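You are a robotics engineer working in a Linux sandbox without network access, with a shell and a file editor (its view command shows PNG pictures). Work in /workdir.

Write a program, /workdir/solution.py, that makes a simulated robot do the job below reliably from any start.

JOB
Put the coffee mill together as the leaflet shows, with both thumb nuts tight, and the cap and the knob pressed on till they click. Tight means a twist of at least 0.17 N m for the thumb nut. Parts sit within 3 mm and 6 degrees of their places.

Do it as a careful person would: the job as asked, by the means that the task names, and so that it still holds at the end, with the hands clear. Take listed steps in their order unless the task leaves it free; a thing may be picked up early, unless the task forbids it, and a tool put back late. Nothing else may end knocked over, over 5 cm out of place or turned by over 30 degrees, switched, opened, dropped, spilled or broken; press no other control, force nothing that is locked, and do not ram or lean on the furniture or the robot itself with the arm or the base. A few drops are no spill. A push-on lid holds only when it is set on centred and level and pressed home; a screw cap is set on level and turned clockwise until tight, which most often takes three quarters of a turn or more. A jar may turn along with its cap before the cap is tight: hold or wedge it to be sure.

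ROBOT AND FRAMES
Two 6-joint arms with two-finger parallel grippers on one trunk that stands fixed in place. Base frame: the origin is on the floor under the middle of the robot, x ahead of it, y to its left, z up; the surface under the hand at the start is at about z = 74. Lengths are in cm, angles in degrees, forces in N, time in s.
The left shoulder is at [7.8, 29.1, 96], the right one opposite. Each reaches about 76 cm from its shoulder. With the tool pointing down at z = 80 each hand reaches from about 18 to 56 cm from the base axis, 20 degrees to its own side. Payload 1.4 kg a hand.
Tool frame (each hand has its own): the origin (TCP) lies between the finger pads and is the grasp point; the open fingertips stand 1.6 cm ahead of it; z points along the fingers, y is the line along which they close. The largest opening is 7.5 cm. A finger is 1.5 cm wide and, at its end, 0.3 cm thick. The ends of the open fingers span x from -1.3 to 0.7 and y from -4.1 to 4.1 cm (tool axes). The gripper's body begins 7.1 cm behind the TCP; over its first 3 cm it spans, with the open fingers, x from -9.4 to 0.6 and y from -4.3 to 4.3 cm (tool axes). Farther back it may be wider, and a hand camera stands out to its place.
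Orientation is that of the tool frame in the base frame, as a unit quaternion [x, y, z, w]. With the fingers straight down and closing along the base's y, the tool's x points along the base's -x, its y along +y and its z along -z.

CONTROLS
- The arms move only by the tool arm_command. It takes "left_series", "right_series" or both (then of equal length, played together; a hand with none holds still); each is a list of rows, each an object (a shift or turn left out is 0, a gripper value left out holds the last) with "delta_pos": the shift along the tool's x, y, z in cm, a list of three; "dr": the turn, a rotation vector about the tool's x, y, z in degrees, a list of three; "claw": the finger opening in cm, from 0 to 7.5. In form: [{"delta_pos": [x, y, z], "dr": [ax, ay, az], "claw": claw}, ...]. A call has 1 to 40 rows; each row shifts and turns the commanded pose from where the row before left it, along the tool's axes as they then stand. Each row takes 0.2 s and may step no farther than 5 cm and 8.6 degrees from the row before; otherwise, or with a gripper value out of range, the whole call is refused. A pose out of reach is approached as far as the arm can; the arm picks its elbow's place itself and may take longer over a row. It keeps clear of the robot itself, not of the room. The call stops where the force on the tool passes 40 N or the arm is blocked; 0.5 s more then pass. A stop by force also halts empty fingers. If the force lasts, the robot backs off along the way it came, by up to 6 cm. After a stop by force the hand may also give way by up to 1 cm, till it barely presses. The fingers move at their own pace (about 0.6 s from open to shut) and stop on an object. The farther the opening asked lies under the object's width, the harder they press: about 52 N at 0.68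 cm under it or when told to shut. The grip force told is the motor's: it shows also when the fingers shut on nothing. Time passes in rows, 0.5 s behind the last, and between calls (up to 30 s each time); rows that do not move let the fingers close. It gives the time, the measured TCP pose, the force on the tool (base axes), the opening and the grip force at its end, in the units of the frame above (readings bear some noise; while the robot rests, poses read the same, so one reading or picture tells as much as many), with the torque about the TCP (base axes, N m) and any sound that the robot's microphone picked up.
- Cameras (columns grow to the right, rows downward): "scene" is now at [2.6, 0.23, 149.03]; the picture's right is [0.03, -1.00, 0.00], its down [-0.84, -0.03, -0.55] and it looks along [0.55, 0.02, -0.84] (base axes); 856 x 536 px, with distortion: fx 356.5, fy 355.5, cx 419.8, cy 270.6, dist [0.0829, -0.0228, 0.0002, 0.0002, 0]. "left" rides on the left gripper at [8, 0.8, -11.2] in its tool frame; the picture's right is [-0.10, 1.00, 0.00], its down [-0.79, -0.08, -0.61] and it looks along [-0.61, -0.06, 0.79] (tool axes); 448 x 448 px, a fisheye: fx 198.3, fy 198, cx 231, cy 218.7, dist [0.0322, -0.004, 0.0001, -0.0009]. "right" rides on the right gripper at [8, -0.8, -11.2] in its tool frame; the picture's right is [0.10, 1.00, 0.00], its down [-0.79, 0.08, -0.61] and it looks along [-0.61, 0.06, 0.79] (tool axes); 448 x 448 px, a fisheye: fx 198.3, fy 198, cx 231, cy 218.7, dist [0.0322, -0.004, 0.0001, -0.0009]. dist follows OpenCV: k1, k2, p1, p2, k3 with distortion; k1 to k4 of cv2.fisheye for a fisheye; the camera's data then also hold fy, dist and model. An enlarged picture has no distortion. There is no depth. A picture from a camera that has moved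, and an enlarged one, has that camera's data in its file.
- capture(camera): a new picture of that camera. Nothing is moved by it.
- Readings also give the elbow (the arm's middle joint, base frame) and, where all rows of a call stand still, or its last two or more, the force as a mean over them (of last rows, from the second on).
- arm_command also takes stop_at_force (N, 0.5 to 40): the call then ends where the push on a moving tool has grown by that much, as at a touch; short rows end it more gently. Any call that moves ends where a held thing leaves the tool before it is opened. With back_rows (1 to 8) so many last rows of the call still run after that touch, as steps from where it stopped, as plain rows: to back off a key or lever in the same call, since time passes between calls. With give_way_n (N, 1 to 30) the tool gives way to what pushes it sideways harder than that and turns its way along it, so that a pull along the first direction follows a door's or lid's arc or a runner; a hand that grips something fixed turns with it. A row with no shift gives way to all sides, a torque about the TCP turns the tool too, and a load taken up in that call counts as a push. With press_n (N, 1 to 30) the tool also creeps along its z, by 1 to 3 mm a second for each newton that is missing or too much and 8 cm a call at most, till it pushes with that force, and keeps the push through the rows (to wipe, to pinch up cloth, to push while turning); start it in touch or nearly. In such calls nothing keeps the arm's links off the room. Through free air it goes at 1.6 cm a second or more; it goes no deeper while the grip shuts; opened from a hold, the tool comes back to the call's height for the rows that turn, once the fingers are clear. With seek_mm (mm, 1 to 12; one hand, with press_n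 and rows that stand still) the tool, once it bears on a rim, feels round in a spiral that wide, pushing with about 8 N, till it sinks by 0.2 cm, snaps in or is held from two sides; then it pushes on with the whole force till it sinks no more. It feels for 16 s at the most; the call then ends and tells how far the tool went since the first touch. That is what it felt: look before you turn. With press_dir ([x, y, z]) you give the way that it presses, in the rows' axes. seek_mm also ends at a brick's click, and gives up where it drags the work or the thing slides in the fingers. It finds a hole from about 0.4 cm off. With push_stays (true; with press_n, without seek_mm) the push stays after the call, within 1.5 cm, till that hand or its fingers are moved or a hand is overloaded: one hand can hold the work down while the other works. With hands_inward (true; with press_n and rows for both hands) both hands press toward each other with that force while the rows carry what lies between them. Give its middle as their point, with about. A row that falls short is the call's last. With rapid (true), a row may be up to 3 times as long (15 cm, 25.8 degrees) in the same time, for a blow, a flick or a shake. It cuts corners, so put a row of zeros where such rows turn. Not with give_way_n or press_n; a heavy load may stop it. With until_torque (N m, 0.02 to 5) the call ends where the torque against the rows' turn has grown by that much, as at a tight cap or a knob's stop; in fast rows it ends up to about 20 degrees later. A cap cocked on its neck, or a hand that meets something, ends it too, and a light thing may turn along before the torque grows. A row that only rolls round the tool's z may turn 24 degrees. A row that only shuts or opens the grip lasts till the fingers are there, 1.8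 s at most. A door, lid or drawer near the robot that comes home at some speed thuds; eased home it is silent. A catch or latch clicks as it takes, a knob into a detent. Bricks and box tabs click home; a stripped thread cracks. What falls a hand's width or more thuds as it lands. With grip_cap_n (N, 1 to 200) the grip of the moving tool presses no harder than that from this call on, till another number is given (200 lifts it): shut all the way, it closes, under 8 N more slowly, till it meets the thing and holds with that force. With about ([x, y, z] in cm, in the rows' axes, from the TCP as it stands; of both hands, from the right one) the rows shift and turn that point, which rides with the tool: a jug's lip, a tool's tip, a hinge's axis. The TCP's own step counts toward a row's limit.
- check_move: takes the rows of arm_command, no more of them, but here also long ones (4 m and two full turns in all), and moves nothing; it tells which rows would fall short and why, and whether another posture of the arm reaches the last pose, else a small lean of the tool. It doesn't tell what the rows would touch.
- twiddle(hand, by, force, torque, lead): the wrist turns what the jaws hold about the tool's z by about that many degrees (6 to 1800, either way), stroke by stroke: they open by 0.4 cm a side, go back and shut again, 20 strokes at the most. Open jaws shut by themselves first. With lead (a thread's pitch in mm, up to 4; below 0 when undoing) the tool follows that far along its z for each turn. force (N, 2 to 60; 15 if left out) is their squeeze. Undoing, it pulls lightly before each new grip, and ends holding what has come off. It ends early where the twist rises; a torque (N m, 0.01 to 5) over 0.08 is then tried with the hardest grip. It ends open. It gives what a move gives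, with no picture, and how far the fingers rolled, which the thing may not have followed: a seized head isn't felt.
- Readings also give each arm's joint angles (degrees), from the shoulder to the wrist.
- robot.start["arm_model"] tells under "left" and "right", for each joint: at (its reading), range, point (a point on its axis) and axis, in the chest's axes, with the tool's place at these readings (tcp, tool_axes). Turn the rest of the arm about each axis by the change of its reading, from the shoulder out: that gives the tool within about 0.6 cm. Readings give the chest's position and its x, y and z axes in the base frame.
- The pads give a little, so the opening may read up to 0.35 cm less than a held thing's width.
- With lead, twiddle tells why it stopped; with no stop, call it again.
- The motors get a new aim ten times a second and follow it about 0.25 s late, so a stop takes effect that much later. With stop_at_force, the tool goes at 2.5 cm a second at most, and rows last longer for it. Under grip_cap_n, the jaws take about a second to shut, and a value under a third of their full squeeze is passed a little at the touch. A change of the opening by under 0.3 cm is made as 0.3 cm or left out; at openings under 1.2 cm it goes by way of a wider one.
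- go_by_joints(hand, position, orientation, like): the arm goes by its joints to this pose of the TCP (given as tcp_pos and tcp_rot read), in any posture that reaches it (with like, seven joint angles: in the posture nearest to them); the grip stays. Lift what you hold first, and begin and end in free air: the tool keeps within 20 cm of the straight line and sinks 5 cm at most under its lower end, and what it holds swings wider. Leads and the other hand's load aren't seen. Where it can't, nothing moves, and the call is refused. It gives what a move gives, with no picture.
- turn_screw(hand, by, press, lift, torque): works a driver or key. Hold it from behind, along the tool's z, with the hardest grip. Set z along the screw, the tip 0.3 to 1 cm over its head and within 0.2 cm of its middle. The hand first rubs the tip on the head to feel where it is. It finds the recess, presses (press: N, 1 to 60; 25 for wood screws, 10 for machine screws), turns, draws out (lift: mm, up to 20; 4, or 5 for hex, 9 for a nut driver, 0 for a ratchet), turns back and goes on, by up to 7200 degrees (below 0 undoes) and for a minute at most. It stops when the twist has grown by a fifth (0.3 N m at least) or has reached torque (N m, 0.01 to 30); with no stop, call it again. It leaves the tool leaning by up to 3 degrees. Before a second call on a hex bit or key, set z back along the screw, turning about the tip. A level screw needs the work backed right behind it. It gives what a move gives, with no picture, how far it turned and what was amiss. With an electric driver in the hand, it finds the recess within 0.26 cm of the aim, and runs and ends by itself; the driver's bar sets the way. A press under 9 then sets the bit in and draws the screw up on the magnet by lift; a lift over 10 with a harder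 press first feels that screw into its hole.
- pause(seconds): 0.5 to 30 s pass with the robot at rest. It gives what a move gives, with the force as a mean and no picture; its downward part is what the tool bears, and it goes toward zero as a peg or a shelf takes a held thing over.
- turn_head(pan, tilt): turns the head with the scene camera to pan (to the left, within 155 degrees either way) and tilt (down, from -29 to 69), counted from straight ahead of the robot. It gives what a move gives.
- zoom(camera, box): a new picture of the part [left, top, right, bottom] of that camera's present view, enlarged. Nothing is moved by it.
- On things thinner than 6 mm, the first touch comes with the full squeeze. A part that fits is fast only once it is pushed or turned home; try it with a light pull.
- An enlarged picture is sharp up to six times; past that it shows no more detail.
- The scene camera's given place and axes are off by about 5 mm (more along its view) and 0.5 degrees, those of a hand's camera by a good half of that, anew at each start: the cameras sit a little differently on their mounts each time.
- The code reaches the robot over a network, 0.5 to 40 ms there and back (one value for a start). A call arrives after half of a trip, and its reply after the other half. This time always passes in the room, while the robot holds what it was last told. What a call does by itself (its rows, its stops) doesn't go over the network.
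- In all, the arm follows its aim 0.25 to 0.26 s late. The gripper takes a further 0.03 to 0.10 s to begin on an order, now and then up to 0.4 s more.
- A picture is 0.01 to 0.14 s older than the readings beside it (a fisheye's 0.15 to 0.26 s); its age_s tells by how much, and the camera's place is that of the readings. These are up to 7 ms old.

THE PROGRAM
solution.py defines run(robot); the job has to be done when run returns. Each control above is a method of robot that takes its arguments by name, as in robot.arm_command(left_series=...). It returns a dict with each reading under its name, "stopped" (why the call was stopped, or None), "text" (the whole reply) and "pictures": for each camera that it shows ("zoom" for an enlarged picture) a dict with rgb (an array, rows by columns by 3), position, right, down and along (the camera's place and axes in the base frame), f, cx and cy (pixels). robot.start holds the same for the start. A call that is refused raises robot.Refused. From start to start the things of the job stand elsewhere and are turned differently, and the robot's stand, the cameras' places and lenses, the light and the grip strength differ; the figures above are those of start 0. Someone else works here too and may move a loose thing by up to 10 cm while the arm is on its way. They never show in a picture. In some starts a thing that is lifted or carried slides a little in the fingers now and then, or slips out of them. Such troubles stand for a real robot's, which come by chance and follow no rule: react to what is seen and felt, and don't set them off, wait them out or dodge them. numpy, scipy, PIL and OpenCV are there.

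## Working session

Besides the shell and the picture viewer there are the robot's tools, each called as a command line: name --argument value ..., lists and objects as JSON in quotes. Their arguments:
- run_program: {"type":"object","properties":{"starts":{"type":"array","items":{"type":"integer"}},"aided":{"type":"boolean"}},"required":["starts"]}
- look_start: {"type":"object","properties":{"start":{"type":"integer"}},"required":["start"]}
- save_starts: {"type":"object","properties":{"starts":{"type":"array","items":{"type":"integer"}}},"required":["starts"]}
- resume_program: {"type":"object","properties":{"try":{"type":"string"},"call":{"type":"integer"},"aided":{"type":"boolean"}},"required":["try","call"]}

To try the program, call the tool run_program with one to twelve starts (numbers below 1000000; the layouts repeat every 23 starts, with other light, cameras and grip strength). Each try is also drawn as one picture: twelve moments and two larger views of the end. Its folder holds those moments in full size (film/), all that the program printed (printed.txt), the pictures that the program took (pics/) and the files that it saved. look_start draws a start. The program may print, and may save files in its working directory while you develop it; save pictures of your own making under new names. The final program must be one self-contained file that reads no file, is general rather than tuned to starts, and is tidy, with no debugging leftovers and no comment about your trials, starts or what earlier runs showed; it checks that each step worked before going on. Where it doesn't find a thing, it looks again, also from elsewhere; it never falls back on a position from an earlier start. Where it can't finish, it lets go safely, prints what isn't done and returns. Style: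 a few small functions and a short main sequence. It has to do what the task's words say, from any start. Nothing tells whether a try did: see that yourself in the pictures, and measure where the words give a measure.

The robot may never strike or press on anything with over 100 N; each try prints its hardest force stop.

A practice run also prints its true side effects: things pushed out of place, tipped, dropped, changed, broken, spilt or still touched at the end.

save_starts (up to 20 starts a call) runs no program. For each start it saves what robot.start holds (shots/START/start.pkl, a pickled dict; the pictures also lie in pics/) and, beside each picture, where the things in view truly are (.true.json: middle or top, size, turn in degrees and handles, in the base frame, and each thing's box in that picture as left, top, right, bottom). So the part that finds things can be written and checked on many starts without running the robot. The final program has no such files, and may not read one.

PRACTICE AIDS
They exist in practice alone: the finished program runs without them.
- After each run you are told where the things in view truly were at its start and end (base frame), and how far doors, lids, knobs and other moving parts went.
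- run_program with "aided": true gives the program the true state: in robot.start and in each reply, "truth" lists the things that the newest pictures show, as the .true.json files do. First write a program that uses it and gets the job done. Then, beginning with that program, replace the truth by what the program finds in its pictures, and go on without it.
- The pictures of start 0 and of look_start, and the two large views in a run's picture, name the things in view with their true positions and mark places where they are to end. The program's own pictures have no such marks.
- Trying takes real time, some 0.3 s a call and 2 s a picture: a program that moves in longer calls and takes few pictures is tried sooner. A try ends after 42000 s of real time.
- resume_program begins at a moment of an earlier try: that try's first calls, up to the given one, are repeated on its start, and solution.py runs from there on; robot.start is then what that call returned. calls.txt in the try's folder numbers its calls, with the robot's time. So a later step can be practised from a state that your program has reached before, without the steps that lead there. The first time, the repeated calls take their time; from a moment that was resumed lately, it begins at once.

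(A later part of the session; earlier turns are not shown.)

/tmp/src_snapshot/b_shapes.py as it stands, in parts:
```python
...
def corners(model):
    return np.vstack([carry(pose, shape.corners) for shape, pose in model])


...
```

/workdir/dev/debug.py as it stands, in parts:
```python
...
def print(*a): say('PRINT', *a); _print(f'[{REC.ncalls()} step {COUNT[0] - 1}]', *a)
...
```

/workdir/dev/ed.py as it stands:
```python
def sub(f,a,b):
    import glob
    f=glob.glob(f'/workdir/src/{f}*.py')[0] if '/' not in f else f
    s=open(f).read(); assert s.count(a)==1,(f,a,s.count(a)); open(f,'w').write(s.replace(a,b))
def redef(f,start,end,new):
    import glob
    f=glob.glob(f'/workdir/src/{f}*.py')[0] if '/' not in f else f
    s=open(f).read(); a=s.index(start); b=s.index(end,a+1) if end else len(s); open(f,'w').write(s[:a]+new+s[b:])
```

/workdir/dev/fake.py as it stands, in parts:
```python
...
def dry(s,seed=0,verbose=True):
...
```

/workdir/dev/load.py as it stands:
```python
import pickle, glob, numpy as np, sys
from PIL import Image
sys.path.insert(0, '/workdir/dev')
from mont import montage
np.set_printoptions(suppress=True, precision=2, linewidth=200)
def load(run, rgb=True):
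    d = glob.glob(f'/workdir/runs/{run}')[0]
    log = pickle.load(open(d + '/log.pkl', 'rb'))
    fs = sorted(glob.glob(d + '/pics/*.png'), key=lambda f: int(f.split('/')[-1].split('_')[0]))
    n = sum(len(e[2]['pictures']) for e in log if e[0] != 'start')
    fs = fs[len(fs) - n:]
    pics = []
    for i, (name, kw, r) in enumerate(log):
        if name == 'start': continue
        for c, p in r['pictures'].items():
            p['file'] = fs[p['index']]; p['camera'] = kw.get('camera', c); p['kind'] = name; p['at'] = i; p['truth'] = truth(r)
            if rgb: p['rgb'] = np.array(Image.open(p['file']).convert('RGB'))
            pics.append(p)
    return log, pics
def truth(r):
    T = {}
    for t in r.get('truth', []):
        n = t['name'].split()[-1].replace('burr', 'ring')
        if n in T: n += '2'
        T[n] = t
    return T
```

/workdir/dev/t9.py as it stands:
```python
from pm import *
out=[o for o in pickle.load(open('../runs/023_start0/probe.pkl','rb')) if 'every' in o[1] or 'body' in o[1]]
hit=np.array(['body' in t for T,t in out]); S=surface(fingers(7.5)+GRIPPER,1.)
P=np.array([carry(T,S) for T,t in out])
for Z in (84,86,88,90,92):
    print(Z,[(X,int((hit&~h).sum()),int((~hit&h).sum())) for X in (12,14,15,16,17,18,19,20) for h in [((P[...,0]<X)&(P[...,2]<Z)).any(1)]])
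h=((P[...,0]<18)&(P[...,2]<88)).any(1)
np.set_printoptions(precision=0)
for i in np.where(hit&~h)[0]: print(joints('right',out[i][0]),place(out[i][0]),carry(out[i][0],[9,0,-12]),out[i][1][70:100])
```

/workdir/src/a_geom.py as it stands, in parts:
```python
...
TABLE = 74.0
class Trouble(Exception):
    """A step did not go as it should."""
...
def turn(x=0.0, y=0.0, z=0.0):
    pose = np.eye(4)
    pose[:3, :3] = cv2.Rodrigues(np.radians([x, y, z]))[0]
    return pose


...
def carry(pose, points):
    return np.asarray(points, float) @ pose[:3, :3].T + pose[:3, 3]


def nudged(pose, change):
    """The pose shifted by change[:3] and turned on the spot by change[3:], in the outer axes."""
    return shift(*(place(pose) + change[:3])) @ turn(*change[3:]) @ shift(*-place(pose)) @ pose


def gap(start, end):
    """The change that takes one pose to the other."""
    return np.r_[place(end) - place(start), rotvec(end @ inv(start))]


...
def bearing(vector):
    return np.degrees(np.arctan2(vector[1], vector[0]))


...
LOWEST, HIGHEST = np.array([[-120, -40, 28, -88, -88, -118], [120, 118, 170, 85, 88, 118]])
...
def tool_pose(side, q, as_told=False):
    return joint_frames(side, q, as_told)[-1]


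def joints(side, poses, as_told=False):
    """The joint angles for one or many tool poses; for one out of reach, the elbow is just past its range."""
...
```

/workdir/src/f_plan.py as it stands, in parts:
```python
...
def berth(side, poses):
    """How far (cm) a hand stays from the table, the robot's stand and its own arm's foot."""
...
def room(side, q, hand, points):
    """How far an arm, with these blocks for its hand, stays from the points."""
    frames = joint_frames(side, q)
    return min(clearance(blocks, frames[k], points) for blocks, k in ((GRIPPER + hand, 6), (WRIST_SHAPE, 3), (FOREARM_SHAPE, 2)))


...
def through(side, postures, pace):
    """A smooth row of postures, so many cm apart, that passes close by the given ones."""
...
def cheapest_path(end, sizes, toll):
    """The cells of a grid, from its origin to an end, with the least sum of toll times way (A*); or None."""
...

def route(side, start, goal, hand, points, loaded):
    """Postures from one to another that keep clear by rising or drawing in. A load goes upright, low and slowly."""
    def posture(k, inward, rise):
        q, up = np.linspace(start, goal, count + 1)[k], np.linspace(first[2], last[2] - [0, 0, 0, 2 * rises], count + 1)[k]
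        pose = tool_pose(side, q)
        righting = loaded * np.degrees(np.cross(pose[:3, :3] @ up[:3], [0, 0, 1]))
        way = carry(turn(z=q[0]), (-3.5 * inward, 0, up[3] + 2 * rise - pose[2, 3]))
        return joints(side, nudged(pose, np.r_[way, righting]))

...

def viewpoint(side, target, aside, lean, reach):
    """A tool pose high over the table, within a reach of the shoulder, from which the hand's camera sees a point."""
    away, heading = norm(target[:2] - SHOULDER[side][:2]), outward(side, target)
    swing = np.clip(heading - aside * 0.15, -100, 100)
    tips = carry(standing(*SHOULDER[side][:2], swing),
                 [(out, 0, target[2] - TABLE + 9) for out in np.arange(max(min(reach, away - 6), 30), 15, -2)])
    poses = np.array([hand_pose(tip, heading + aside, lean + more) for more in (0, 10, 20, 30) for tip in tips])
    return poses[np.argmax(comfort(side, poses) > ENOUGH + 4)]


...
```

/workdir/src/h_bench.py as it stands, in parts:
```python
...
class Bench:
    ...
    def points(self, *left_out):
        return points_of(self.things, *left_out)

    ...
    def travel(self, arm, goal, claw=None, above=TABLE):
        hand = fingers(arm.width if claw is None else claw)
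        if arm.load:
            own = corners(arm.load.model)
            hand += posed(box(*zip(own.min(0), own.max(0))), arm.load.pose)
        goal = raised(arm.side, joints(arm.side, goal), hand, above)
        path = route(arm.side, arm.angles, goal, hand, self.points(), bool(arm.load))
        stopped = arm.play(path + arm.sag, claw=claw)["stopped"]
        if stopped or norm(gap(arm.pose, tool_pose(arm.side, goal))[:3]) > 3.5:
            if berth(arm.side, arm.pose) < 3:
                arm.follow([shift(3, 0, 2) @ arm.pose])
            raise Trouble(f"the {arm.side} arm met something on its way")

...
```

run_program --starts '[92,93]'

```text
start 92: the program ran to its end; ended at 1504 s after 612 calls; force stops 0; side effects: none; picture: runs/042_start92/film.png
truly, at the start (base frame, cm): coffee mill case middle [55.6, 2.8, 79.7], turned -83.0 degrees; burr shaft middle [58.6, -10.3, 81.7], turned -109.0 degrees; ring burr middle [43.5, -20.0, 75.4], turned -13.0 degrees; bean hopper middle [51.5, 20.0, 76.3], turned 2.0 degrees; hopper lid middle [42.6, 33.9, 74.8], turned -73.0 degrees; steel spacer middle [38.2, -31.6, 74.5], turned -56.0 degrees; mill crank middle [47.5, -32.6, 75.0], turned -61.0 degrees; grounds drawer middle [37.8, 13.1, 76.2], turned 178.0 degrees; thumb nut middle [62.9, 32.6, 74.7], turned 46.0 degrees; thumb nut middle [38.9, 24.5, 74.7], turned -173.0 degrees; shaft cap middle [51.3, -23.8, 74.9], turned -151.0 degrees; crank knob middle [50.6, -17.5, 75.7], turned -29.0 degrees
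truly, at the end (base frame, cm): coffee mill case middle [39.3, 2.0, 79.7], turned 18.0 degrees; ring burr middle [39.3, 2.0, 83.3], turned 81.0 degrees; bean hopper middle [39.2, 2.0, 86.0], turned -161.0 degrees; hopper lid middle [39.2, 2.1, 88.7], turned -153.0 degrees; steel spacer middle [39.2, 2.1, 90.1], turned 28.0 degrees; mill crank middle [43.3, 3.4, 91.3], turned 18.0 degrees; grounds drawer middle [39.9, -0.1, 77.4], turned 18.0 degrees; thumb nut middle [36.1, -4.3, 84.8], turned -107.0 degrees; thumb nut middle [42.5, 8.3, 84.8], turned -164.0 degrees; shaft cap middle [39.3, 2.1, 92.8], turned -36.0 degrees; crank knob middle [47.2, 4.7, 92.6], turned 36.0 degrees

start 93: the program ran to its end; ended at 1637 s after 682 calls; force stops 0; side effects: none; picture: runs/042_start93/film.png
truly, at the start (base frame, cm): coffee mill case middle [62.2, 0.0, 79.7], turned -180.0 degrees; burr shaft middle [47.1, -14.2, 81.7], turned -56.0 degrees; ring burr middle [48.6, -4.2, 75.4], turned -94.0 degrees; bean hopper middle [52.0, 23.3, 76.3], turned 87.0 degrees; hopper lid middle [51.2, 47.9, 74.8], turned -26.0 degrees; steel spacer middle [45.4, 8.3, 74.5], turned -171.0 degrees; mill crank middle [51.3, -28.3, 75.0], turned 103.0 degrees; grounds drawer middle [37.8, 18.6, 76.2], turned -158.0 degrees; thumb nut middle [64.5, 14.0, 74.7], turned 90.0 degrees; thumb nut middle [41.0, 0.3, 74.7], turned 132.0 degrees; shaft cap middle [36.1, -14.8, 74.9], turned 149.0 degrees; crank knob middle [40.4, -38.2, 75.7], turned -86.0 degrees; shaft holder middle [47.1, -14.2, 75.0], turned -56.0 degrees
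truly, at the end (base frame, cm): coffee mill case middle [49.8, 1.5, 79.7], turned -139.0 degrees; burr shaft middle [49.8, 1.4, 86.1], turned -49.0 degrees; ring burr middle [49.8, 1.5, 83.3], turned 157.0 degrees; bean hopper middle [49.9, 1.4, 86.0], turned 41.0 degrees; hopper lid middle [49.9, 1.4, 88.7], turned -102.0 degrees; steel spacer middle [49.9, 1.4, 90.1], turned 169.0 degrees; mill crank middle [46.7, -1.4, 91.3], turned -139.0 degrees; grounds drawer middle [48.3, 3.1, 77.4], turned -139.0 degrees; thumb nut middle [50.3, 8.5, 84.8], turned 49.0 degrees; thumb nut middle [49.3, -5.6, 84.8], turned 155.0 degrees; shaft cap middle [49.8, 1.3, 92.8], turned 89.0 degrees; crank knob middle [43.6, -4.1, 92.5], turned 18.0 degrees
```

```bash
cd /workdir; cp solution.py old/solution_042.py; cat runs/042_start92/printed.txt; echo ---; cat runs/042_start93/printed.txt; ls runs/042_start92
```

```text
---
calls.txt
film
film.png
pics
printed.txt
solution.py
```

View /workdir/runs/042_start92/film.png

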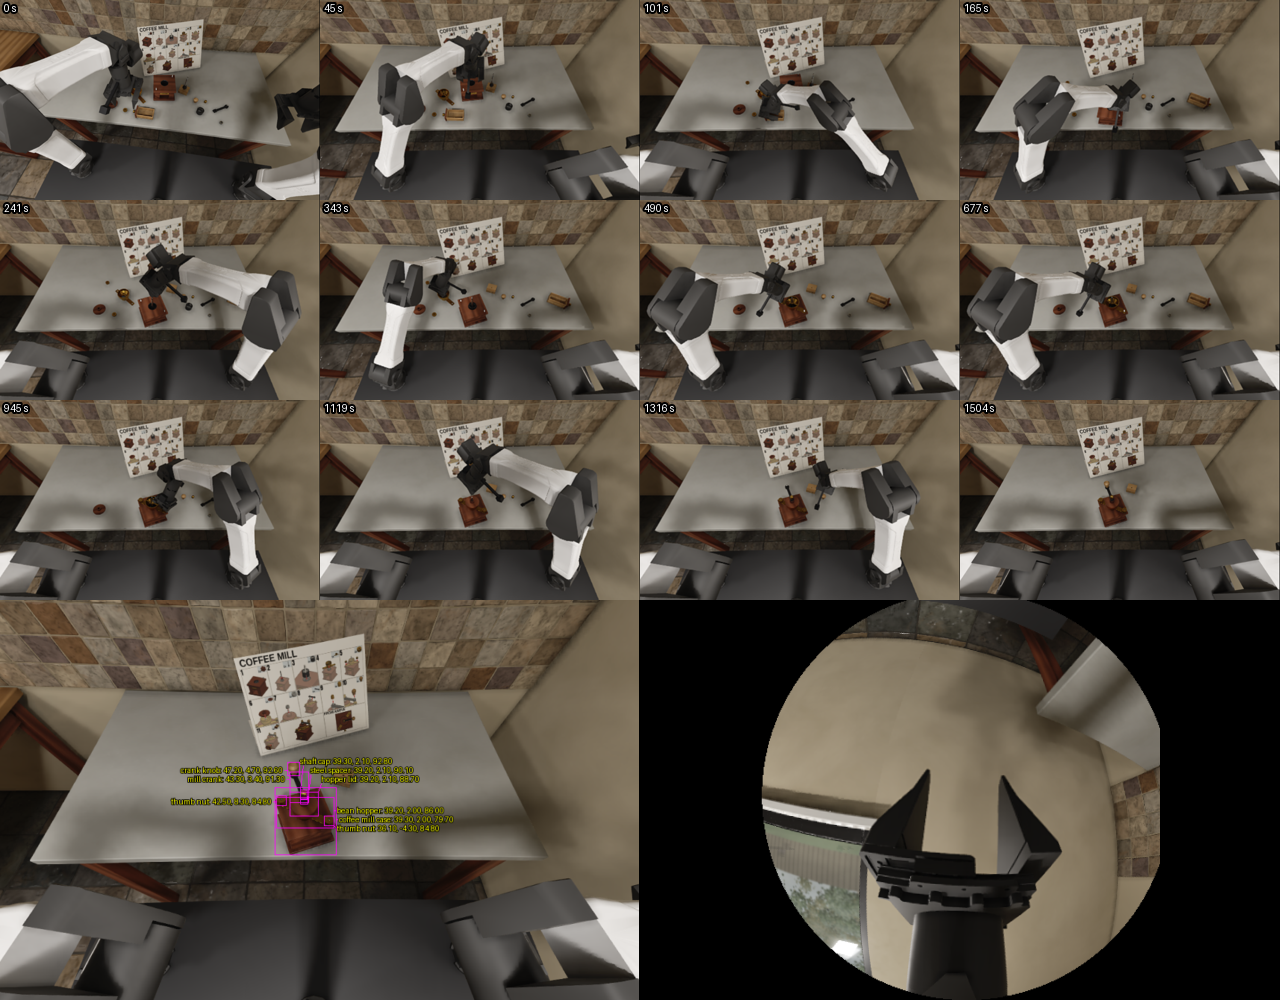

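```bash
cd /workdir && cat dev/debug.py | head -90; ls runs/041_start101 | grep -v '^v' | head -40; grep -n -i "trouble\|slip\|survey\|STEP" runs/041_start101/log.txt | cut -c1-170 | head -40
```

```text
# ---- dev only: logging wrappers
import pickle, time, traceback, base64, sys, zlib
np.set_printoptions(suppress=True, precision=2, linewidth=250, floatmode='fixed')
LOG = []
def say(*a):
    LOG.append(f'[{REC.ncalls()} {REC.t:.0f}s] ' + ' '.join(str(x) for x in a))
class Rec:
    def __init__(s, robot):
        s.robot, s.start, s.Refused, s.log, s.npic, s.truth, s.t, s.base = robot, robot.start, robot.Refused, [], 0, {}, 0, 0
        s.keep('start', {}, robot.start)
    def keep(s, name, kw, r):
        e = {k: v for k, v in r.items() if k != 'pictures'}; s.t = r.get('t', s.t)
        e['pictures'] = {c: {k: v for k, v in p.items() if k != 'rgb'} for c, p in r['pictures'].items()}
        if name != 'start':
            for p in e['pictures'].values():
                p['index'] = s.npic; s.npic += 1
        if r['pictures']: s.last = r.get('truth', [])
        s.log.append((name, kw, e))
        skip = ('t: ', 'tcp_', 'contact_force', 'wrist_torque', 'grip_width', 'grip_force', 'joint angles', 'elbow', 'chest', 'head pan', 'joints allow', 'mean force', 'stops so far')
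        if name in ('arm_command', 'go_by_joints'):
            for l in r['text'].split('\n'):
                if l and not any(k in l[:26] for k in skip): say('  >>', l[:170])
    def __getattr__(s, name):
        def call(**kw):
            r = getattr(s.robot, name)(**kw); s.keep(name, kw, r); return r
        return call
    def note(s, what, **kw): s.log.append(('note', dict(what=what, **kw), {'pictures': {}}))
    def ncalls(s): return s.base + sum(1 for e in s.log if e[0] not in ('note', 'start'))
def true_things():
    out = []
    for t in REC.last:
        n = t['name'].split()[-1].replace('burr', 'ring')
        if n not in MODEL or n == 'leaflet': continue
        T = shift(*t['centre'][:2], t['foot_top_z'][0]) @ turn(z=t['yaw'])
        th = Thing(n, T @ shift(-4.2) if n == 'crank' else T @ turn(z=45) if n == 'hopper' else T); th.tilt = t.get('tilt'); out.append(th)
    return out
def plain(t): return (t.kind, t.pose.copy(), [plain(p) for p in t.parts])
def unplain(t): return Thing(t[0], t[1], [unplain(p) for p in t[2]])
def wrap_fn(name, before=None, after=None, owner=None):
    f = getattr(owner, name) if owner else globals()[name]
    def g(*a, **k):
        if before: before(*a, **k)
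        r = f(*a, **k)
        if after: after(r, *a, **k)
        return r
    setattr(owner, name, g) if owner else globals().__setitem__(name, g)
LAST = {}
wrap_fn('refine', after=lambda r, model, pose, pictures, spread, others=(), *a, **k: LAST.update(fit=r, pic=pictures[0], others=others, model=model))
def show():
    pic, fit = LAST['pic'], LAST['fit']; im = (255 * (pic.rgb / 255.)**0.7).astype(np.uint8).copy()
    for u in pic.trace(LAST['model'], fit.pose, LAST['others'], 6)[0]: cv2.circle(im, tuple(np.round(u * 16).astype(int)), 9, (0, 255, 0), -1, cv2.LINE_AA, 4)
    cv2.imwrite(f'v{REC.ncalls():04d}.jpg', im[::-1, ::-1, ::-1], [cv2.IMWRITE_JPEG_QUALITY, 90])
_see = Arm.see
def see(arm, thing, spread, *a, **k):
    try: return _see(arm, thing, spread, *a, **k)
    finally:
        fit = LAST['fit']; show(); who = sys._getframe(1).f_code.co_name
        REC.note('see', side=arm.side, who=who, thing=plain(thing), fit=fit.pose, share=fit.share, cam=LAST['pic'].pose, tool=arm.pose, width=arm.width, load=arm.load and plain(arm.load), things=[plain(t) for t in BENCH.things], spread=np.array(spread), errors=ERRORS[arm.side].copy(), q=arm.angles.copy())
        say(f'  {who} {arm.side[0]} {thing.kind} {fit.share:.2f}', gap(thing.pose, fit.pose), ERRORS[arm.side].round(1).tolist() if who == 'watch' else '')
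Arm.see = see
wrap_fn('find_fingers', after=lambda r, a: (show(), say('fingers', a.side, round(LAST['fit'].share, 2), place(a.mount))), owner=Arm)
wrap_fn('ease', after=lambda r, a, goal: say('    ease', sys._getframe(2).f_code.co_name, gap(goal, a.pose)), owner=Arm)
wrap_fn('grip', after=lambda r, a, *w: say('    grip', w, a.width), owner=Arm)
wrap_fn('pick_up', before=lambda b, a, t, g, *x: say('pick', a.side, t.kind, place(t.pose), 'lean', round(180 - tilt(t.pose @ g.pose)), 'w', g.width, 'q', joints(a.side, t.pose @ g.pose).round()))
wrap_fn('put_down', before=lambda b, a, s: say('put down', place(s), round(yaw(s))))
wrap_fn('choose_site', after=lambda r, *a: say('site', place(r), round(yaw(r))))
wrap_fn('feel_for_hole', before=lambda a, tool, where, *x: say('  FEEL at', where()), after=lambda r, a, tool, where, *x: say('  found at', where()))
wrap_fn('follow', after=lambda r, a, p, *x, **k: sys._getframe(2).f_code.co_name in ('screw_down', 'wrench', 'press_cap') and 'claw' not in k and say('    follow', len(p), gap(p[-1], a.pose), r[a.side + '_wrist_torque'][2], r[a.side + '_contact_force'], a.width), owner=Arm)
wrap_fn('screw_down', after=lambda r, a, nut, s, l: say('  screwed', l, round(nut.pose[2, 3], 3)))
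def tell_truth(*a):
    th = true_things(); case = [t for t in th if t.kind == 'case']
    if case: say('  TRUE case', gap(BENCH.mill.pose, case[0].pose)[[0, 1, 2, 5]], *[f'{t.kind}{place(inv(case[0].pose) @ t.pose).round(1).tolist()}y{yaw(inv(case[0].pose) @ t.pose):.0f}t{t.tilt}' for t in th if t.kind != 'case' and (t.tilt or norm(gap(t.pose, case[0].pose)[:2]) < 9.5)])
wrap_fn('check_seated', after=tell_truth)
wrap_fn('overview', after=lambda r, *a: LAST.update(overview=r.picture))
def closer(r, view, thing, doubted):
    if not r: return print('closer: no', thing.kind, thing.middle[:2].round().tolist())
    fit = LAST['fit'] = refine(r.model, r.pose, [LAST['pic']], np.array([.01] * 6), view.hidden); show(); REC.note('closer', thing=plain(thing), result=plain(r), cam=LAST['pic'].pose, things=[plain(t) for t in BENCH.things])
    print('closer', r.kind, r.middle[:2].round(1).tolist(), f'tilt {tilt(r.pose):.0f} axis {bearing(r.pose[:, 2]):.0f} share {fit.share:.2f}')
wrap_fn('look_closer', after=closer, owner=View)
def surveyed(r, bench):
    if 'overview' not in LAST: return
    p = LAST['overview']; im = p.rgb.copy(); REC.note('overview', pose=p.pose, things=[plain(t) for t in bench.things], call=REC.ncalls()); cv2.imwrite(f'o{REC.ncalls():04d}.png', im[..., ::-1])
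    for u in p.pixels(outline([s for t in bench.things for s in t.shapes], place(p.pose), .3)[0]): cv2.circle(im, tuple(u.astype(int)), 0, (0, 255, 0), -1)
    cv2.imwrite(f's{REC.ncalls():04d}.jpg', im[..., ::-1])
    say('SURVEY', *[f'{t.kind}({t.pose[0, 3]:.1f},{t.pose[1, 3]:.1f}' + (f' LYING {bearing(t.pose[:, 2]):.0f})' if lying(t) else f',{yaw(t.pose):.0f})' if t.kind in TURNS else ')') for t in bench.things], 'missing', bench.missing(LARGE + SMALL))
wrap_fn('survey', after=surveyed)
wrap_fn('learn_arms', after=lambda r, b: (say('skew', place(b.skew)), tell_truth()))
def state(bench):
    return dict(call=REC.ncalls(), errors=dict(ERRORS), bench={k: v for k, v in vars(bench).items() if k not in ('robot', 'arms', 'mill', 'loose', 'fixed', 'table', 'doubted', 'tried', 'heard')}, mill=plain(bench.mill), loose=[plain(t) for t in bench.loose], fixed=[plain(t) for t in bench.fixed], table=vars(bench.table),
                arms={s: {k: v for k, v in vars(a).items() if k not in ('robot', 'heard', 'load')} for s, a in bench.arms.items()},
calls.txt
film
film.png
log.pkl
log.txt
o0011.png
o0290.png
o0334.png
o0378.png
o0422.png
o0466.png
o0510.png
pics
printed.txt
s0011.jpg
s0290.jpg
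s0334.jpg
s0378.jpg
s0422.jpg
s0466.jpg
s0510.jpg
solution.py
states.pkl
1:[0 0s] STEP 0 looking the case over
2:[11 12s] SURVEY case(52.7,-21.2,-135) shaft(35.4,-16.3) lid(57.7,7.3) drawer(41.3,4.5,164) hopper(65.9,-3.5,4) nut(51.0,18.5) nut(66.0,15.8) knob(23.3,-17.0) spacer(25.
11:[34 80s] STEP 1 setting the case within reach
19:[47 125s] STEP 2 the shaft
38:[68 174s] STEP 3 the ring burr
60:[92 242s] STEP 4 the hopper
82:[117 310s] STEP 5 the first nut
120:[166 463s] STEP 6 tightening it
208:[270 686s] STEP 7 the second nut
218:[281 722s] PRINT Trouble: the nut slipped out of the fingers
219:[290 733s] SURVEY case(43.5,-30.3,-180) drawer(41.2,4.5,164) lid(57.6,7.3) knob(23.2,-17.0) spacer(25.7,-31.7) cap(19.8,-30.8) crank(35.8,-6.8,137) leaflet(59.2,-35.5
224:[325 892s] PRINT Trouble: the nut is nowhere to be seen
225:[334 899s] SURVEY case(43.5,-30.3,-180) drawer(41.2,4.5,164) lid(57.6,7.3) knob(23.2,-17.0) spacer(25.7,-31.7) cap(19.8,-30.8) crank(35.8,-6.8,137) leaflet(59.2,-35.5
230:[369 1057s] PRINT Trouble: the nut is nowhere to be seen
231:[378 1064s] SURVEY case(43.5,-30.3,-180) drawer(41.2,4.5,164) lid(57.6,7.3) knob(23.2,-17.0) spacer(25.7,-31.7) cap(19.8,-30.8) crank(35.8,-6.8,137) leaflet(59.2,-35.
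236:[413 1224s] PRINT Trouble: the nut is nowhere to be seen
237:[422 1232s] SURVEY case(43.5,-30.3,-180) drawer(41.2,4.5,164) lid(57.6,7.3) knob(23.2,-17.0) spacer(25.7,-31.7) cap(19.8,-30.8) crank(35.9,-6.8,137) leaflet(59.2,-35.
242:[457 1387s] PRINT Trouble: the nut is nowhere to be seen
243:[466 1394s] SURVEY case(43.5,-30.3,-180) drawer(41.2,4.5,164) lid(57.6,7.3) spacer(25.7,-31.7) knob(23.2,-17.0) cap(19.8,-30.8) crank(35.8,-6.8,137) leaflet(59.2,-35.
248:[501 1550s] PRINT Trouble: the nut is nowhere to be seen
249:[510 1557s] SURVEY case(43.5,-30.3,-180) drawer(41.2,4.5,164) lid(57.6,7.3) knob(23.2,-17.0) spacer(25.7,-31.7) cap(19.8,-30.8) crank(35.8,-6.8,137) leaflet(59.2,-35.
254:[545 1710s] PRINT Trouble: the nut is nowhere to be seen
```

```bash
cd /workdir && python - <<'E'
import cv2,pickle,numpy as np,sys
sys.path.insert(0,'dev')
def crop(run,call,pt,r=110):
    log=pickle.load(open(f'runs/{run}/log.pkl','rb'))
    n=[k for nm,k,e in log if nm=='note' and k['what']=='overview' and k['call']>=call][0]
    im=cv2.imread(f"runs/{run}/o{n['call']:04d}.png"); P=n['pose']
    l=(np.array(pt)-P[:3,3])@P[:3,:3]; u=(np.array([1010,430])+1000*l[:2]/l[2]).astype(int)
    c=im[u[1]-r:u[1]+r,u[0]-r:u[0]+r]; return cv2.resize((255*(c/255.)**.7).astype(np.uint8),(600,600),interpolation=cv2.INTER_CUBIC)
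import glob
print(sorted(glob.glob('runs/041_start211/o*')))
last=int(sorted(glob.glob('runs/041_start211/o*'))[-1][-8:-4])
cv2.imwrite('tmp/a.jpg',np.hstack([crop('041_start101',290,(57,5,75)),crop('041_start211',last,(39,-26,76),150)]))
E
sed -n 208,219p runs/041_start101/log.txt | cut -c1-200; grep -n "STEP 4" -A48 runs/041_start211/log.txt | cut -c1-190
```

```text
['runs/041_start211/o0011.png', 'runs/041_start211/o0102.png', 'runs/041_start211/o0185.png', 'runs/041_start211/o0200.png', 'runs/041_start211/o0259.png', 'runs/041_start211/o0318.png', 'runs/041_start211/o0353.png']
[270 686s] STEP 7 the second nut
[271 697s] pick left nut [65.87 15.85 74.00] lean 41 w 2.35 q [-13.00  64.00  64.00  11.00   2.00   2.00]
[273 707s]   watch l nut 0.78 [ 0.20 -0.39 -0.00  0.70  0.76  0.03] [0.2, 0.4, 0.3, -0.9, -0.0, -0.9, -0.2, -0.0, 0.0, 0.3, -0.6, 0.0]
[274 711s]     ease settle [-0.12  0.02 -0.01 -0.18 -0.00 -0.12]
[275 711s]   watch l nut 0.85 [ 0.03  0.22 -0.04  0.64  0.42  0.04] [0.3, 0.4, 0.3, -0.9, -0.0, -0.9, -0.3, -0.0, 0.0, 0.3, -0.6, 0.0]
[276 714s]     ease reach_down [-0.03  0.01  0.11 -0.05 -0.06 -0.08]
[277 715s]     grip (0,) 2.13
[279 717s]   see_load l nut 0.85 [ 0.04 -0.00  0.02  0.13  0.29 -0.00] 
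[279 717s] put down [50.00 -3.00 74.00] -60
[280 722s]   >> stopped in row 14 (left hand): the held thing left the tool; the commanded pose is now the measured one
[281 722s] PRINT Trouble: the nut slipped out of the fingers
[290 733s] SURVEY case(43.5,-30.3,-180) drawer(41.2,4.5,164) lid(57.6,7.3) knob(23.2,-17.0) spacer(25.7,-31.7) cap(19.8,-30.8) crank(35.8,-6.8,137) leaflet(59.2,-35.5,-35) holder(34.8,-16.5,46) missin
82:[126 364s] STEP 4 the hopper
83-[126 364s] pick right hopper [54.50  9.32 73.99] lean 56 w 1.9 q [ 30.00  71.00  50.00  22.00 -45.00 -44.00]
84-[128 370s]   watch r hopper 0.87 [ 0.16  0.60 -0.15  0.59  0.07  0.40] [-0.1, 0.2, 0.9, -2.0, 0.1, 2.8, -0.5, -0.1, 0.4, -0.2, -0.1, 0.0]
85-[129 375s]     ease settle [ 0.08 -0.11 -0.05 -0.10  0.08 -0.09]
86-[130 375s]   watch r hopper 0.90 [ 0.06 -0.02  0.01  0.74  0.07  0.09] [-0.1, 0.1, 1.0, -1.9, 0.1, 2.8, -0.4, -0.1, 0.4, -0.2, -0.1, 0.0]
87-[131 378s]     ease reach_down [-0.14 -0.04 -0.03 -0.05  0.16  0.16]
88-[132 379s]     grip (0,) 1.72
89-[134 381s]   see_load r hopper 0.92 [-0.12 -0.01 -0.14  0.13 -0.49 -6.88] 
90-[137 399s]   watch r case 0.88 [-0.03 -0.27  0.20 -0.21  0.34 -0.03] [-0.1, 0.1, 1.0, -1.9, 0.1, 2.8, -0.4, -0.1, 0.3, -0.2, -0.2, 0.0]
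91-[138 403s]     ease settle [-0.57 -0.37 -1.09 -1.55  2.18  0.29]
92-[139 406s]     ease settle [-0.05 -0.08  0.02  0.09 -0.04 -0.26]
93-[140 406s]   see_load r hopper 0.86 [-0.01 -0.00  0.00  0.00 -0.08 -0.07] 
94-[141 406s]   watch r case 0.87 [-0.03 -0.08  0.09 -0.08  0.29 -0.25] [-0.1, -0.0, 1.1, -1.8, 0.1, 2.9, -0.4, -0.1, 0.3, -0.3, -0.2, 0.0]
95-[142 409s]     ease settle [-0.01  0.02 -0.02 -0.10  0.11  0.12]
96-[143 412s]     ease slide_home [-0.06  0.00 -0.02 -0.19 -0.01  0.06]
97-[144 415s]     ease slide_home [ 0.08  0.07  0.15 -0.12 -0.16 -0.03]
98-[145 419s]     ease slide_home [ 0.04  0.01  0.10 -0.17 -0.16  0.07]
99-[146 422s]     ease slide_home [ 0.02  0.04  0.18  0.00 -0.30  0.03]
100-[147 425s]     ease slide_home [ 0.76  0.08  2.06  0.78 -3.77 -1.05]
101-[147 425s]   FEEL at [-1.04 -0.30  1.98]
102-[156 462s]   found at [-0.04  0.02  1.72]
103-[157 465s]     ease slide_home [ 0.44  0.15  1.06  0.40 -1.89  0.15]
104-[157 465s]   FEEL at [-0.60 -0.26  0.94]
105-[174 535s] PRINT Trouble: the hopper does not go on
106-[175 549s]   >> stopped in row 20 (right hand): the held thing left the tool; the commanded pose is now the measured one
107-[176 550s] PRINT Trouble: the hopper slipped out of the fingers
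108-[185 557s] SURVEY case(35.8,-9.9,170) lid(33.7,33.3) drawer(36.9,14.0,-41) hopper(39.1,-26.1,29) nut(56.7,20.5) nut(51.8,21.0) knob(32.1,-23.7) crank(62.3,-33.8,138) cap(35.5,-43.8) spac
109-[185 557s] pick right hopper [ 39.11 -26.05  74.00] lean 20 w 1.9 q [  6.00  22.00 126.00  15.00  -8.00 -25.00]
110-[188 592s]   watch r hopper 0.47 [-0.26 -0.05  0.03 -5.22 -1.53 -0.48] [-0.1, -0.0, 1.1, -1.9, 0.1, 2.9, -0.4, -0.1, 0.3, -0.3, -0.2, 0.0]
111-[189 597s]     ease settle [0.03 0.01 0.04 0.05 0.18 0.07]
112-[191 597s]   watch r hopper 0.41 [-0.10 -0.51  0.28 -5.57 -1.44 -2.44] [-0.1, 0.1, 1.1, -1.9, -0.1, 2.9, -0.4, -0.1, 0.3, -0.2, -0.3, 0.0]
113-[191 597s] PRINT Trouble: the hopper is not where it should be
114-[200 605s] SURVEY case(35.8,-9.9,170) lid(33.7,33.3) drawer(36.9,14.0,-41) nut(56.7,20.5) nut(51.8,21.0) knob(32.1,-23.7) crank(62.3,-33.8,138) cap(35.5,-43.8) spacer(42.6,-26.7) leaflet
115-[202 642s]   watch l case 0.81 [-0.53 -0.07 -0.01  0.18  0.26 -0.00] [-0.0, 0.0, -0.7, -6.3, 0.1, 0.5, -3.1, 0.1, -0.1, 0.0, 0.1, -0.0]
116-[204 642s]   check_seated l hopper 0.13 [-0.53  0.30  0.62  2.70 -2.44  0.45] 
117-[207 657s]   watch r case 0.82 [ 0.17  0.07  0.06 -0.13  0.07 -0.14] [-0.1, 0.1, 1.1, -1.9, -0.1, 2.9, -0.4, -0.1, 0.3, -0.2, -0.3, 0.0]
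118-[209 657s]   check_seated r hopper 0.19 [-0.29 -0.61  0.73  3.62 -2.33  8.88] 
119-[250 830s] PRINT Trouble: the hopper is nowhere to be seen
120-[259 837s] SURVEY case(35.8,-9.9,170) lid(33.7,33.3) drawer(36.9,14.0,-42) nut(56.7,20.5) nut(51.8,21.0) knob(32.1,-23.7) crank(62.3,-33.8,138) cap(35.5,-43.8) spacer(42.6,-26.7) leaflet
121-[261 873s]   watch l case 0.81 [-0.32  0.02 -0.01  0.31  0.13  0.07] [0.1, -0.0, -0.7, -6.3, 0.0, 0.5, -3.1, -0.0, -0.2, 0.0, 0.1, 0.0]
122-[263 873s]   check_seated l hopper 0.15 [-0.18 -0.57 -0.52  1.19 -0.80 -0.53] 
123-[266 888s]   watch r case 0.82 [ 0.07  0.06  0.04 -0.08  0.08 -0.05] [-0.1, 0.1, 1.1, -1.9, -0.1, 2.9, -0.4, -0.1, 0.3, -0.2, -0.3, 0.0]
124-[268 888s]   check_seated r hopper 0.18 [-0.20 -0.13  0.33  2.22 -3.86  7.02] 
125-[309 1063s] PRINT Trouble: the hopper is nowhere to be seen
126-[318 1070s] SURVEY case(35.8,-9.9,170) lid(33.7,33.3) drawer(36.9,14.0,-42) nut(56.7,20.5) nut(51.8,21.0) knob(32.1,-23.7) crank(62.3,-33.8,138) cap(35.5,-43.8) spacer(42.6,-26.7) leafle
127-[320 1106s]   watch l case 0.81 [-0.18  0.03  0.01  0.22  0.06  0.21] [0.2, -0.0, -0.7, -6.4, 0.0, 0.5, -3.1, -0.0, -0.2, 0.0, 0.1, 0.0]
128-[322 1106s]   check_seated l hopper 0.14 [-0.30 -0.48 -0.31  0.60  0.62 -3.29] 
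129-[325 1121s]   watch r case 0.81 [-0.10  0.06  0.04  0.01  0.24 -0.24] [-0.1, 0.1, 1.1, -1.9, -0.1, 2.9, -0.4, -0.1, 0.2, -0.2, -0.3, 0.0]
130-[327 1121s]   check_seated r hopper 0.16 [-0.49 -0.25  0.49  1.02  0.98  7.58] 
```

View /workdir/tmp/a.jpg

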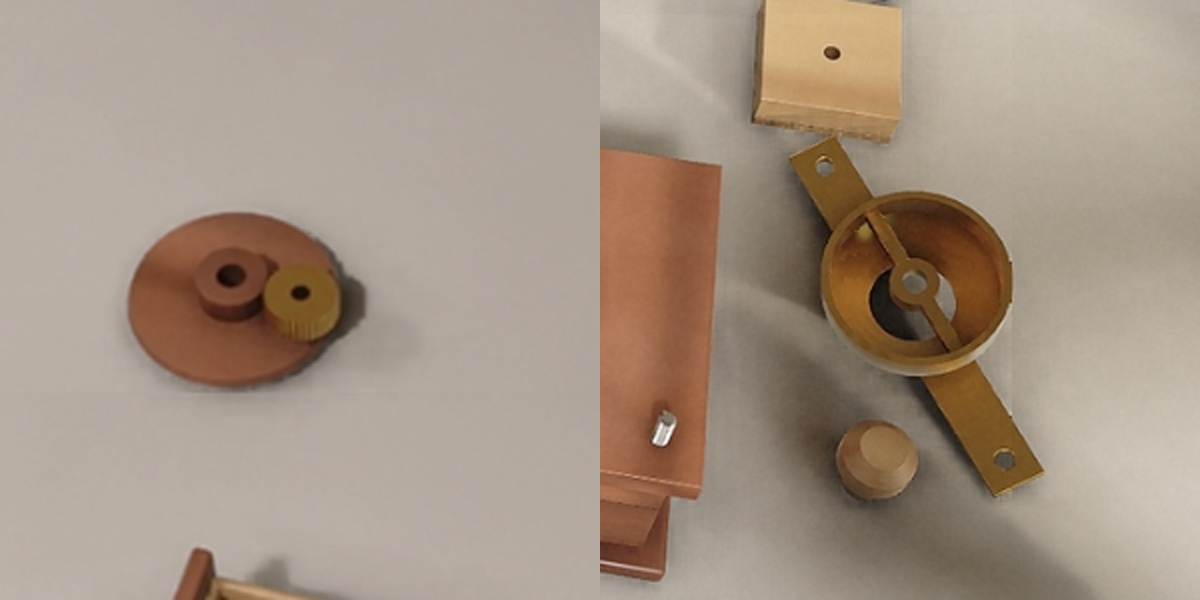

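```bash
cd /workdir
cat dev/ed.py; sed -n 90,140p dev/debug.py; cat dev/fake.py | head -90; cat tmp/t9.py | head -50
```

```text
def sub(f,a,b):
    import glob
    f=glob.glob(f'/workdir/src/{f}*.py')[0] if '/' not in f else f
    s=open(f).read(); assert s.count(a)==1,(f,a,s.count(a)); open(f,'w').write(s.replace(a,b))
def redef(f,start,end,new):
    import glob
    f=glob.glob(f'/workdir/src/{f}*.py')[0] if '/' not in f else f
    s=open(f).read(); a=s.index(start); b=s.index(end,a+1) if end else len(s); open(f,'w').write(s[:a]+new+s[b:])
                arms={s: {k: v for k, v in vars(a).items() if k not in ('robot', 'heard', 'load')} for s, a in bench.arms.items()},
                lens={c: {k: (v if k != 'rgb' else v.shape) for k, v in p.items()} for c, p in REC.start['pictures'].items()})
_attempt, _run, _print, COUNT = attempt, run, print, [0]
def print(*a): say('PRINT', *a); _print(f'[{REC.ncalls()} step {COUNT[0] - 1}]', *a)
def attempt(bench, *step):
    global BENCH
    BENCH = bench; k = COUNT[0]; COUNT[0] += 1
    if RESUME and k < RESUME[0] or k > STOP or k in SKIP: return True
    if RESUME and k == RESUME[0]:
        st = RESUME[1]; ERRORS.update(st['errors']); vars(bench).update(st['bench']); bench.mill, bench.loose, bench.fixed = unplain(st['mill']), [*map(unplain, st['loose'])], [*map(unplain, st['fixed'])]
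        bench.table = Table.__new__(Table); vars(bench.table).update(st['table'])
        for s, a in bench.arms.items(): vars(a).update(st['arms'][s])
    say('STEP', k, STEPS[k][0])
    if bench.mill: STATES[k] = state(bench)
    return _attempt(bench, *step)
STATES = {}
def run(robot):
    global REC
    REC = Rec(robot); t0 = time.time()
    if RESUME:
        REC.base = RESUME[1]['call']; REC.start['pictures'] = {c: dict(p, rgb=np.zeros(p['rgb'], np.uint8)) for c, p in RESUME[1]['lens'].items()}
    try: _run(REC)
    except Exception: print(traceback.format_exc()[-500:])
    finally:
        open('log.txt', 'w').write('\n'.join(LOG) + '\n'); pickle.dump(REC.log, open('log.pkl', 'wb')); pickle.dump(STATES, open('states.pkl', 'wb'))
        _print('real', round(time.time() - t0), 'cpu', round(time.process_time()), 'MB', __import__('resource').getrusage(0).ru_maxrss // 1000, 'feels', sum('FEEL' in l for l in LOG))
# offline dry run of the whole program on a kinematic robot
from lay import *
import lay, collections
LEAF={0:(74,-2,19),1:(75.3,4.3,6),2:(75.5,1.6,7.5),3:(70.4,-15.7,-38),4:(68.9,-16.8,-1),5:(66,-26,-6),6:(71.3,-8.2,0),7:(70,4,8),8:(69.7,13.1,-5.6),9:(58.2,-34.9,-35),10:(70,20,3),11:(66,-1,5),12:(68,0,0)}
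START=pickle.load(open(glob.glob('/workdir/shots/*/start.pkl')[0],'rb'))
class Fake:
    class Refused(Exception): pass
    def __init__(s):
        s.start=START; s.t=0; s.calls=0; s.pics=0; s.P={}; s.w={}
        for side in SHOULDER:
            P=shift(*START[side+'_tcp_pos']); P[:3,:3]=Rotation.from_quat(START[side+'_tcp_rot']).as_matrix(); s.P[side]=P; s.w[side]=7.5
        s.strokes=0; s.notes=[]
    def go_by_joints(s,**kw): raise s.Refused
    def arm_command(s,**kw):
        side='left' if 'left_series' in kw else 'right'; s.calls+=1
        fr=sys._getframe(); names={}
        while fr: names[fr.f_code.co_name]=fr; fr=fr.f_back
        for r in kw[side+'_series']:
            assert norm(r.get('delta_pos',0))<=5 and norm(r.get('dr',0))<=8.6
            s.P[side]=s.P[side]@shift(*r.get('delta_pos',(0,0,0)))@turn(*r.get('dr',(0,0,0))); s.t+=.2
            q=joints(side,s.P[side])
            if min((q-LOWEST).min(),(HIGHEST-q).min())<-.5: s.notes.append(('limit',q.round().tolist(),list(names)[1:5]))
            if 'claw' in r:
                s.t+=.4; s.w[side]=2.7 if r['claw']==4.5 else r['claw']
                if r['claw']==0: s.w[side]=names['pick_up'].f_locals['grip'].width-.15 if 'pick_up' in names else 4.3 if 'press_knob' in names or 'slide_case' in names else 2.13
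        s.t+=.5; rep=dict(text='heard: snap',stopped=None)
        if 'screw_down' not in names: s.strokes=0
        else: s.strokes=(10.7-names['screw_down'].f_locals['nut'].pose[2,3])*3600
        for d in SHOULDER: rep.update({d+'_tcp_pos':place(s.P[d]),d+'_tcp_rot':Rotation.from_matrix(s.P[d][:3,:3]).as_quat(),d+'_grip_width':s.w[d],d+'_wrist_torque':[0,0,.4*(s.strokes>2200)]})
        return rep
def see(self,thing,*a): self.robot.pics+=1; return Fit(thing.pose,1,100,np.zeros((6,6)))
lay.STIFFNESS=STIFFNESS*1e3; Arm.see=see; Arm.find_fingers=lambda s:None; Arm.picture=lambda *a:None; lay.face_case=lambda *a:None
def jitter(th,seed,TAB):
    rg=np.random.default_rng(seed); tab=Hull([t for t in th if t.kind!='leaflet'])
    for t in th:
        if t.kind in('leaflet','shaft'): continue
        oth=KDTree(points_of([o for o in th if o.kind!='shaft'],t)[:,:2]); r=3 if t.kind=='case' else 5 if t.kind=='holder' else 9
        for _ in range(60):
            P=standing(*(place(t.pose)[:2]+rg.normal(0,r,2)),rg.uniform(0,360)); pts=carry(P,SURFACE[t.kind])[:,:2]
            if tab.margin(pts).min()>0 and TAB.margin(pts).min()>1 and oth.query(pts)[0].min()>3.5: t.pose=P; break
    [t for t in th if t.kind=='shaft'][0].pose=shift(z=1)@[t for t in th if t.kind=='holder'][0].pose
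def dry(s,seed=0,verbose=True):
    TB=pickle.load(open('/workdir/dev/tables.pkl','rb'))[s]; th=layout(s)+[Thing('leaflet',TB[1])]; tab=Table.__new__(Table); tab.sides=TB[0]; R=Fake(); log=[]
    if seed: jitter(th,seed*100+s,tab)
    def survey(b):
        b.park()
        if b.mill:
            if sys._getframe(1).f_code.co_name=='draw_closer':
                t=[x for x in b.loose if alike(x,b.doubted[-1])][0]; t.pose=shift(*carry(turn(z=outward(nearer(place(t.pose)),place(t.pose))),(-7,0,0)))@t.pose; log.append('DRAW')
            return
        b.mill=[t for t in th if t.kind=='case'][0]; b.fixed=[t for t in th if t.kind in('holder','leaflet')]; b.loose=[t for t in th if t.kind in SEATS]; b.table=tab; R.b=b
    lay.survey=survey; pu,pd,ps=pick_up,put_down,plan_slide
    def pu2(b,a,t,g,*x): log.append(a.side[0].upper()+t.kind+('*' if g.dislike>=25 else '')); pu(b,a,t,g,*x)
    def pd2(b,a,sp): log[-1]+='>'; pd(b,a,sp)
    def ps2(*a): r=ps(*a); log.append(r[0][0].upper()+'slide'); return r
    lay.pick_up,lay.put_down,lay.plan_slide=pu2,pd2,ps2; t=time.time()
    lay.print=lambda *a: log.append('!!'+' '.join(map(str,a))[:70])
    f0=fit; rg=np.random.default_rng(s+100*seed); done=set()
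    def f2(b,kind,*a):
        if len(sys.argv)>3 and kind in FALLS and kind not in done and (kind!='nut' or b.mill.count('nut')):
            done.add(kind); t=[t for t in b.loose if t.kind==kind][0]; oth=KDTree(b.points(t)[:,:2])
            while 1:
                P=standing(*(place(t.pose)[:2]+rg.uniform()*gap(t.pose,b.mill.pose)[:2]+rg.normal(0,4,2)),rg.uniform(0,360))@at_rest(kind,FALLS[kind][rg.integers(len(FALLS[kind]))]); pts=carry(P,SURFACE[kind])[:,:2]
                if tab.margin(pts).min()>0 and oth.query(pts)[0].min()>1.5: t.pose=P; break
            log.append(f'({P[0,3]:.0f},{P[1,3]:.0f},{bearing(P[:,2]):.0f})')
            try: return f0(b,kind,*a)
            except Trouble as e:
                log.append('FAIL '+str(e)[:22]); b.loose=[x for x in b.loose if x is not t]; b.mill.parts.append(seated(kind)); [x.hold(None) for x in b.arms.values()]; return
        f0(b,kind,*a)
    S0=STEPS; lay.STEPS=[(n,f2 if f is f0 else f,*a) for n,f,*a in S0 if len(sys.argv)<4 or f is not tighten]
    run(R); lay.STEPS=S0; m=R.b.mill.pose
    lay.pick_up,lay.put_down,lay.plan_slide=pu,pd,ps
    print(s,seed,place(m)[:2].round(),round(yaw(m)),' '.join(log),f'| sim {R.t:.0f} calls {R.calls} pics {R.pics} cpu {time.time()-t:.0f} MB {__import__("resource").getrusage(0).ru_maxrss//1000}',R.notes[:1],flush=True)
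    return R
if __name__=='__main__':
    for seed in eval(sys.argv[2]):
        for s in eval(sys.argv[1]): dry(s,seed)
import sys; sys.path.insert(0,'/workdir/dev')
from resee import *
ims=[]
for run in sorted(glob.glob('/workdir/runs/040*')):
    run=run.split('/')[-1]; log,pics=load(run,False); n=0
    for i,(name,kw,r) in enumerate(log):
        if name not in('note','start'): n+=1
        if name=='note' and kw['what']=='overview' and n<12 and run.endswith('78'):
            pic=Picture(dict(rgb=np.zeros((840,2020,3),np.uint8),f=1000,cx=1010,cy=430),kw['pose']); print('edge',pic.on_level([1400,801],74))
        if name=='note' and kw['what']=='closer' and kw['thing'][0]=='nut':
            p=dict([p for p in pics if p['at']<i][-1]); p['rgb']=np.array(Image.open(p['file']).convert('RGB')); pic=Picture(p,kw['cam']); th=unplain(kw['thing'])
            fits=[max((locate(th.model,standing(*th.middle[:2],a)@rest,pic,[.5,.5,.02,.1,.1,10]) for a in (0,30,60)),key=lambda f:f.share) for rest in rests('nut')[::2]]
            print(run,n,[(round(f.share,2),f.count) for f in fits],pic.scale(th.middle))
            if len(ims)<18:
                u=pic.pixels(th.middle).astype(int); c=lambda im: im[u[1]-60:u[1]+60,u[0]-60:u[0]+60]
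                ims+=[c((255*(pic.rgb/255.)**.7).astype(np.uint8))]+[c(overlay(pic,th.model,f.pose,[])[::-1,::-1]) for f in fits]
sheet(ims,6,230)
```

```bash
cd /workdir && python - <<'E'
import sys; sys.path.insert(0,'dev')
from ed import *
redef('f','def route(','def viewpoint(','''def route(side, start, goal, hand, points, load):
    """Postures from one to another that keep clear by rising or drawing aside. A load goes upright, low and over bare table."""
    def posture(k, aside, rise):
        q, up = np.linspace(start, goal, count + 1)[k], np.linspace(first[2], last[2] - [0, 0, 0, 2 * rises], count + 1)[k]
        pose = tool_pose(side, q)
        righting = bool(load) * np.degrees(np.cross(pose[:3, :3] @ up[:3], [0, 0, 1]))
        way = carry(turn(z=across if load and CHORD else q[0]), (-3.5 * aside, 0, up[3] + 2 * rise - pose[2, 3]))
        return joints(side, nudged(pose, np.r_[way, righting]))

    @functools.cache
    def toll(k, aside, rise):
        if not (-3 <= aside <= 6 and TABLE < first[2, 3] + 2 * rise < max(first[2, 3], last[2, 3], TABLE + 32) + 4):
            return np.inf
        wanted = posture(k, aside, rise)
        q = wanted.clip(LOWEST + 2, HIGHEST - 2)
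        height, free_room = spare(q)
        dislike = max(9 - height, 0) / 2
        if load:
            dislike = height / 3 + norm(q - wanted) + OVER * max(4 - covered.query(carry(tool_pose(side, q), carried)[:, :2])[0].min(), 0)
        return 1 + 4 * (3 - free_room)**2 + dislike if free_room > least else np.inf

    def spare(q):
        pose = tool_pose(side, q)
        height = carry(pose, outermost)[:, 2].min() - TABLE
        return height, min(room(side, q, hand, points), berth(side, pose), height)

    first, last, outermost = tool_pose(side, start), tool_pose(side, goal), corners(hand)
    covered, carried = KDTree(points[:, :2]), load and load.points[::10]
    across = bearing(gap(first, last)) + np.copysign(90, start[0] - goal[0])
    count, rises = len(through(side, np.linspace(start, goal, 8), 3.5)) - 5, round((last[2, 3] - first[2, 3]) / 2)
    least = min(spare(start)[1], spare(goal)[1], 1) - 0.2
    path = cheapest_path((count, 0, rises), np.array([3.5, 3.5, 2]), toll)
    if not path:
        raise Trouble(f"the {side} arm finds no free way")
    between = [posture(*cell).clip(LOWEST + 2, HIGHEST - 2) for cell in path[1:-1]]
    return through(side, [start, *between, goal], 1.5 if load else 3.2)


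''')
sub('h','self.points(), bool(arm.load))','self.points(), arm.load)')
E
cat dev/lay.py | head -12
cat > tmp/t20.py <<'E'
import sys,os; os.chdir('/workdir/dev'); sys.path.insert(0,'.')
from fake import *
import fake
lay.CHORD,lay.OVER=0,0
rec=[]; r0=lay.route
def r(side,start,goal,hand,points,load):
    if load:
        b=sys._getframe(1).f_locals['self']; rec.append((side,start,goal,[(s.corners,p) for s,p in hand],points,(load.kind,load.pose),b.points(b.mill),b.mill.points))
    return r0(side,start,goal,hand,points,load)
lay.route=r; sys.argv=sys.argv[:3]
for s in eval(sys.argv[1]): dry(s)
pickle.dump(rec,open(f'/workdir/tmp/routes{sys.argv[2]}.pkl','wb'))
E
(python tmp/t20.py '[0,2,9,5]' a > tmp/o1.txt 2>&1 & python tmp/t20.py '[1,4,7,11]' b > tmp/o2.txt 2>&1; wait); cat tmp/o1.txt tmp/o2.txt | cut -c1-260
```

```text
import sys,glob,time,json
sys.path.insert(0,'/workdir/dev')
from load import *
for f in sorted(glob.glob('/workdir/src/[a-z]_*.py')): exec(compile(open(f).read(),f,'exec'))
def true_pose(n, t):
    T = shift(*t['centre'][:2], t['foot_top_z'][0]) @ turn(z=t['yaw'])
    return T @ shift(-4.2) if n == 'crank' else T @ turn(z=45) if n == 'hopper' else T
def layout(s):
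    log,pics=load(f'005_start{s}' if s else '010_start0',False); T={}
    for e in (log if s else log[:6]): T.update(truth(e[2]))
    if 'holder' not in T: T['holder']=dict(T['shaft'],foot_top_z=[74,76])
    return [Thing(n.strip('2'),true_pose(n.strip('2'),t)) for n,t in T.items() if n!='leaflet']
Still running in the background as job /tmp/bash_jobs.1000/054f465d4333 (pid 13795).
```

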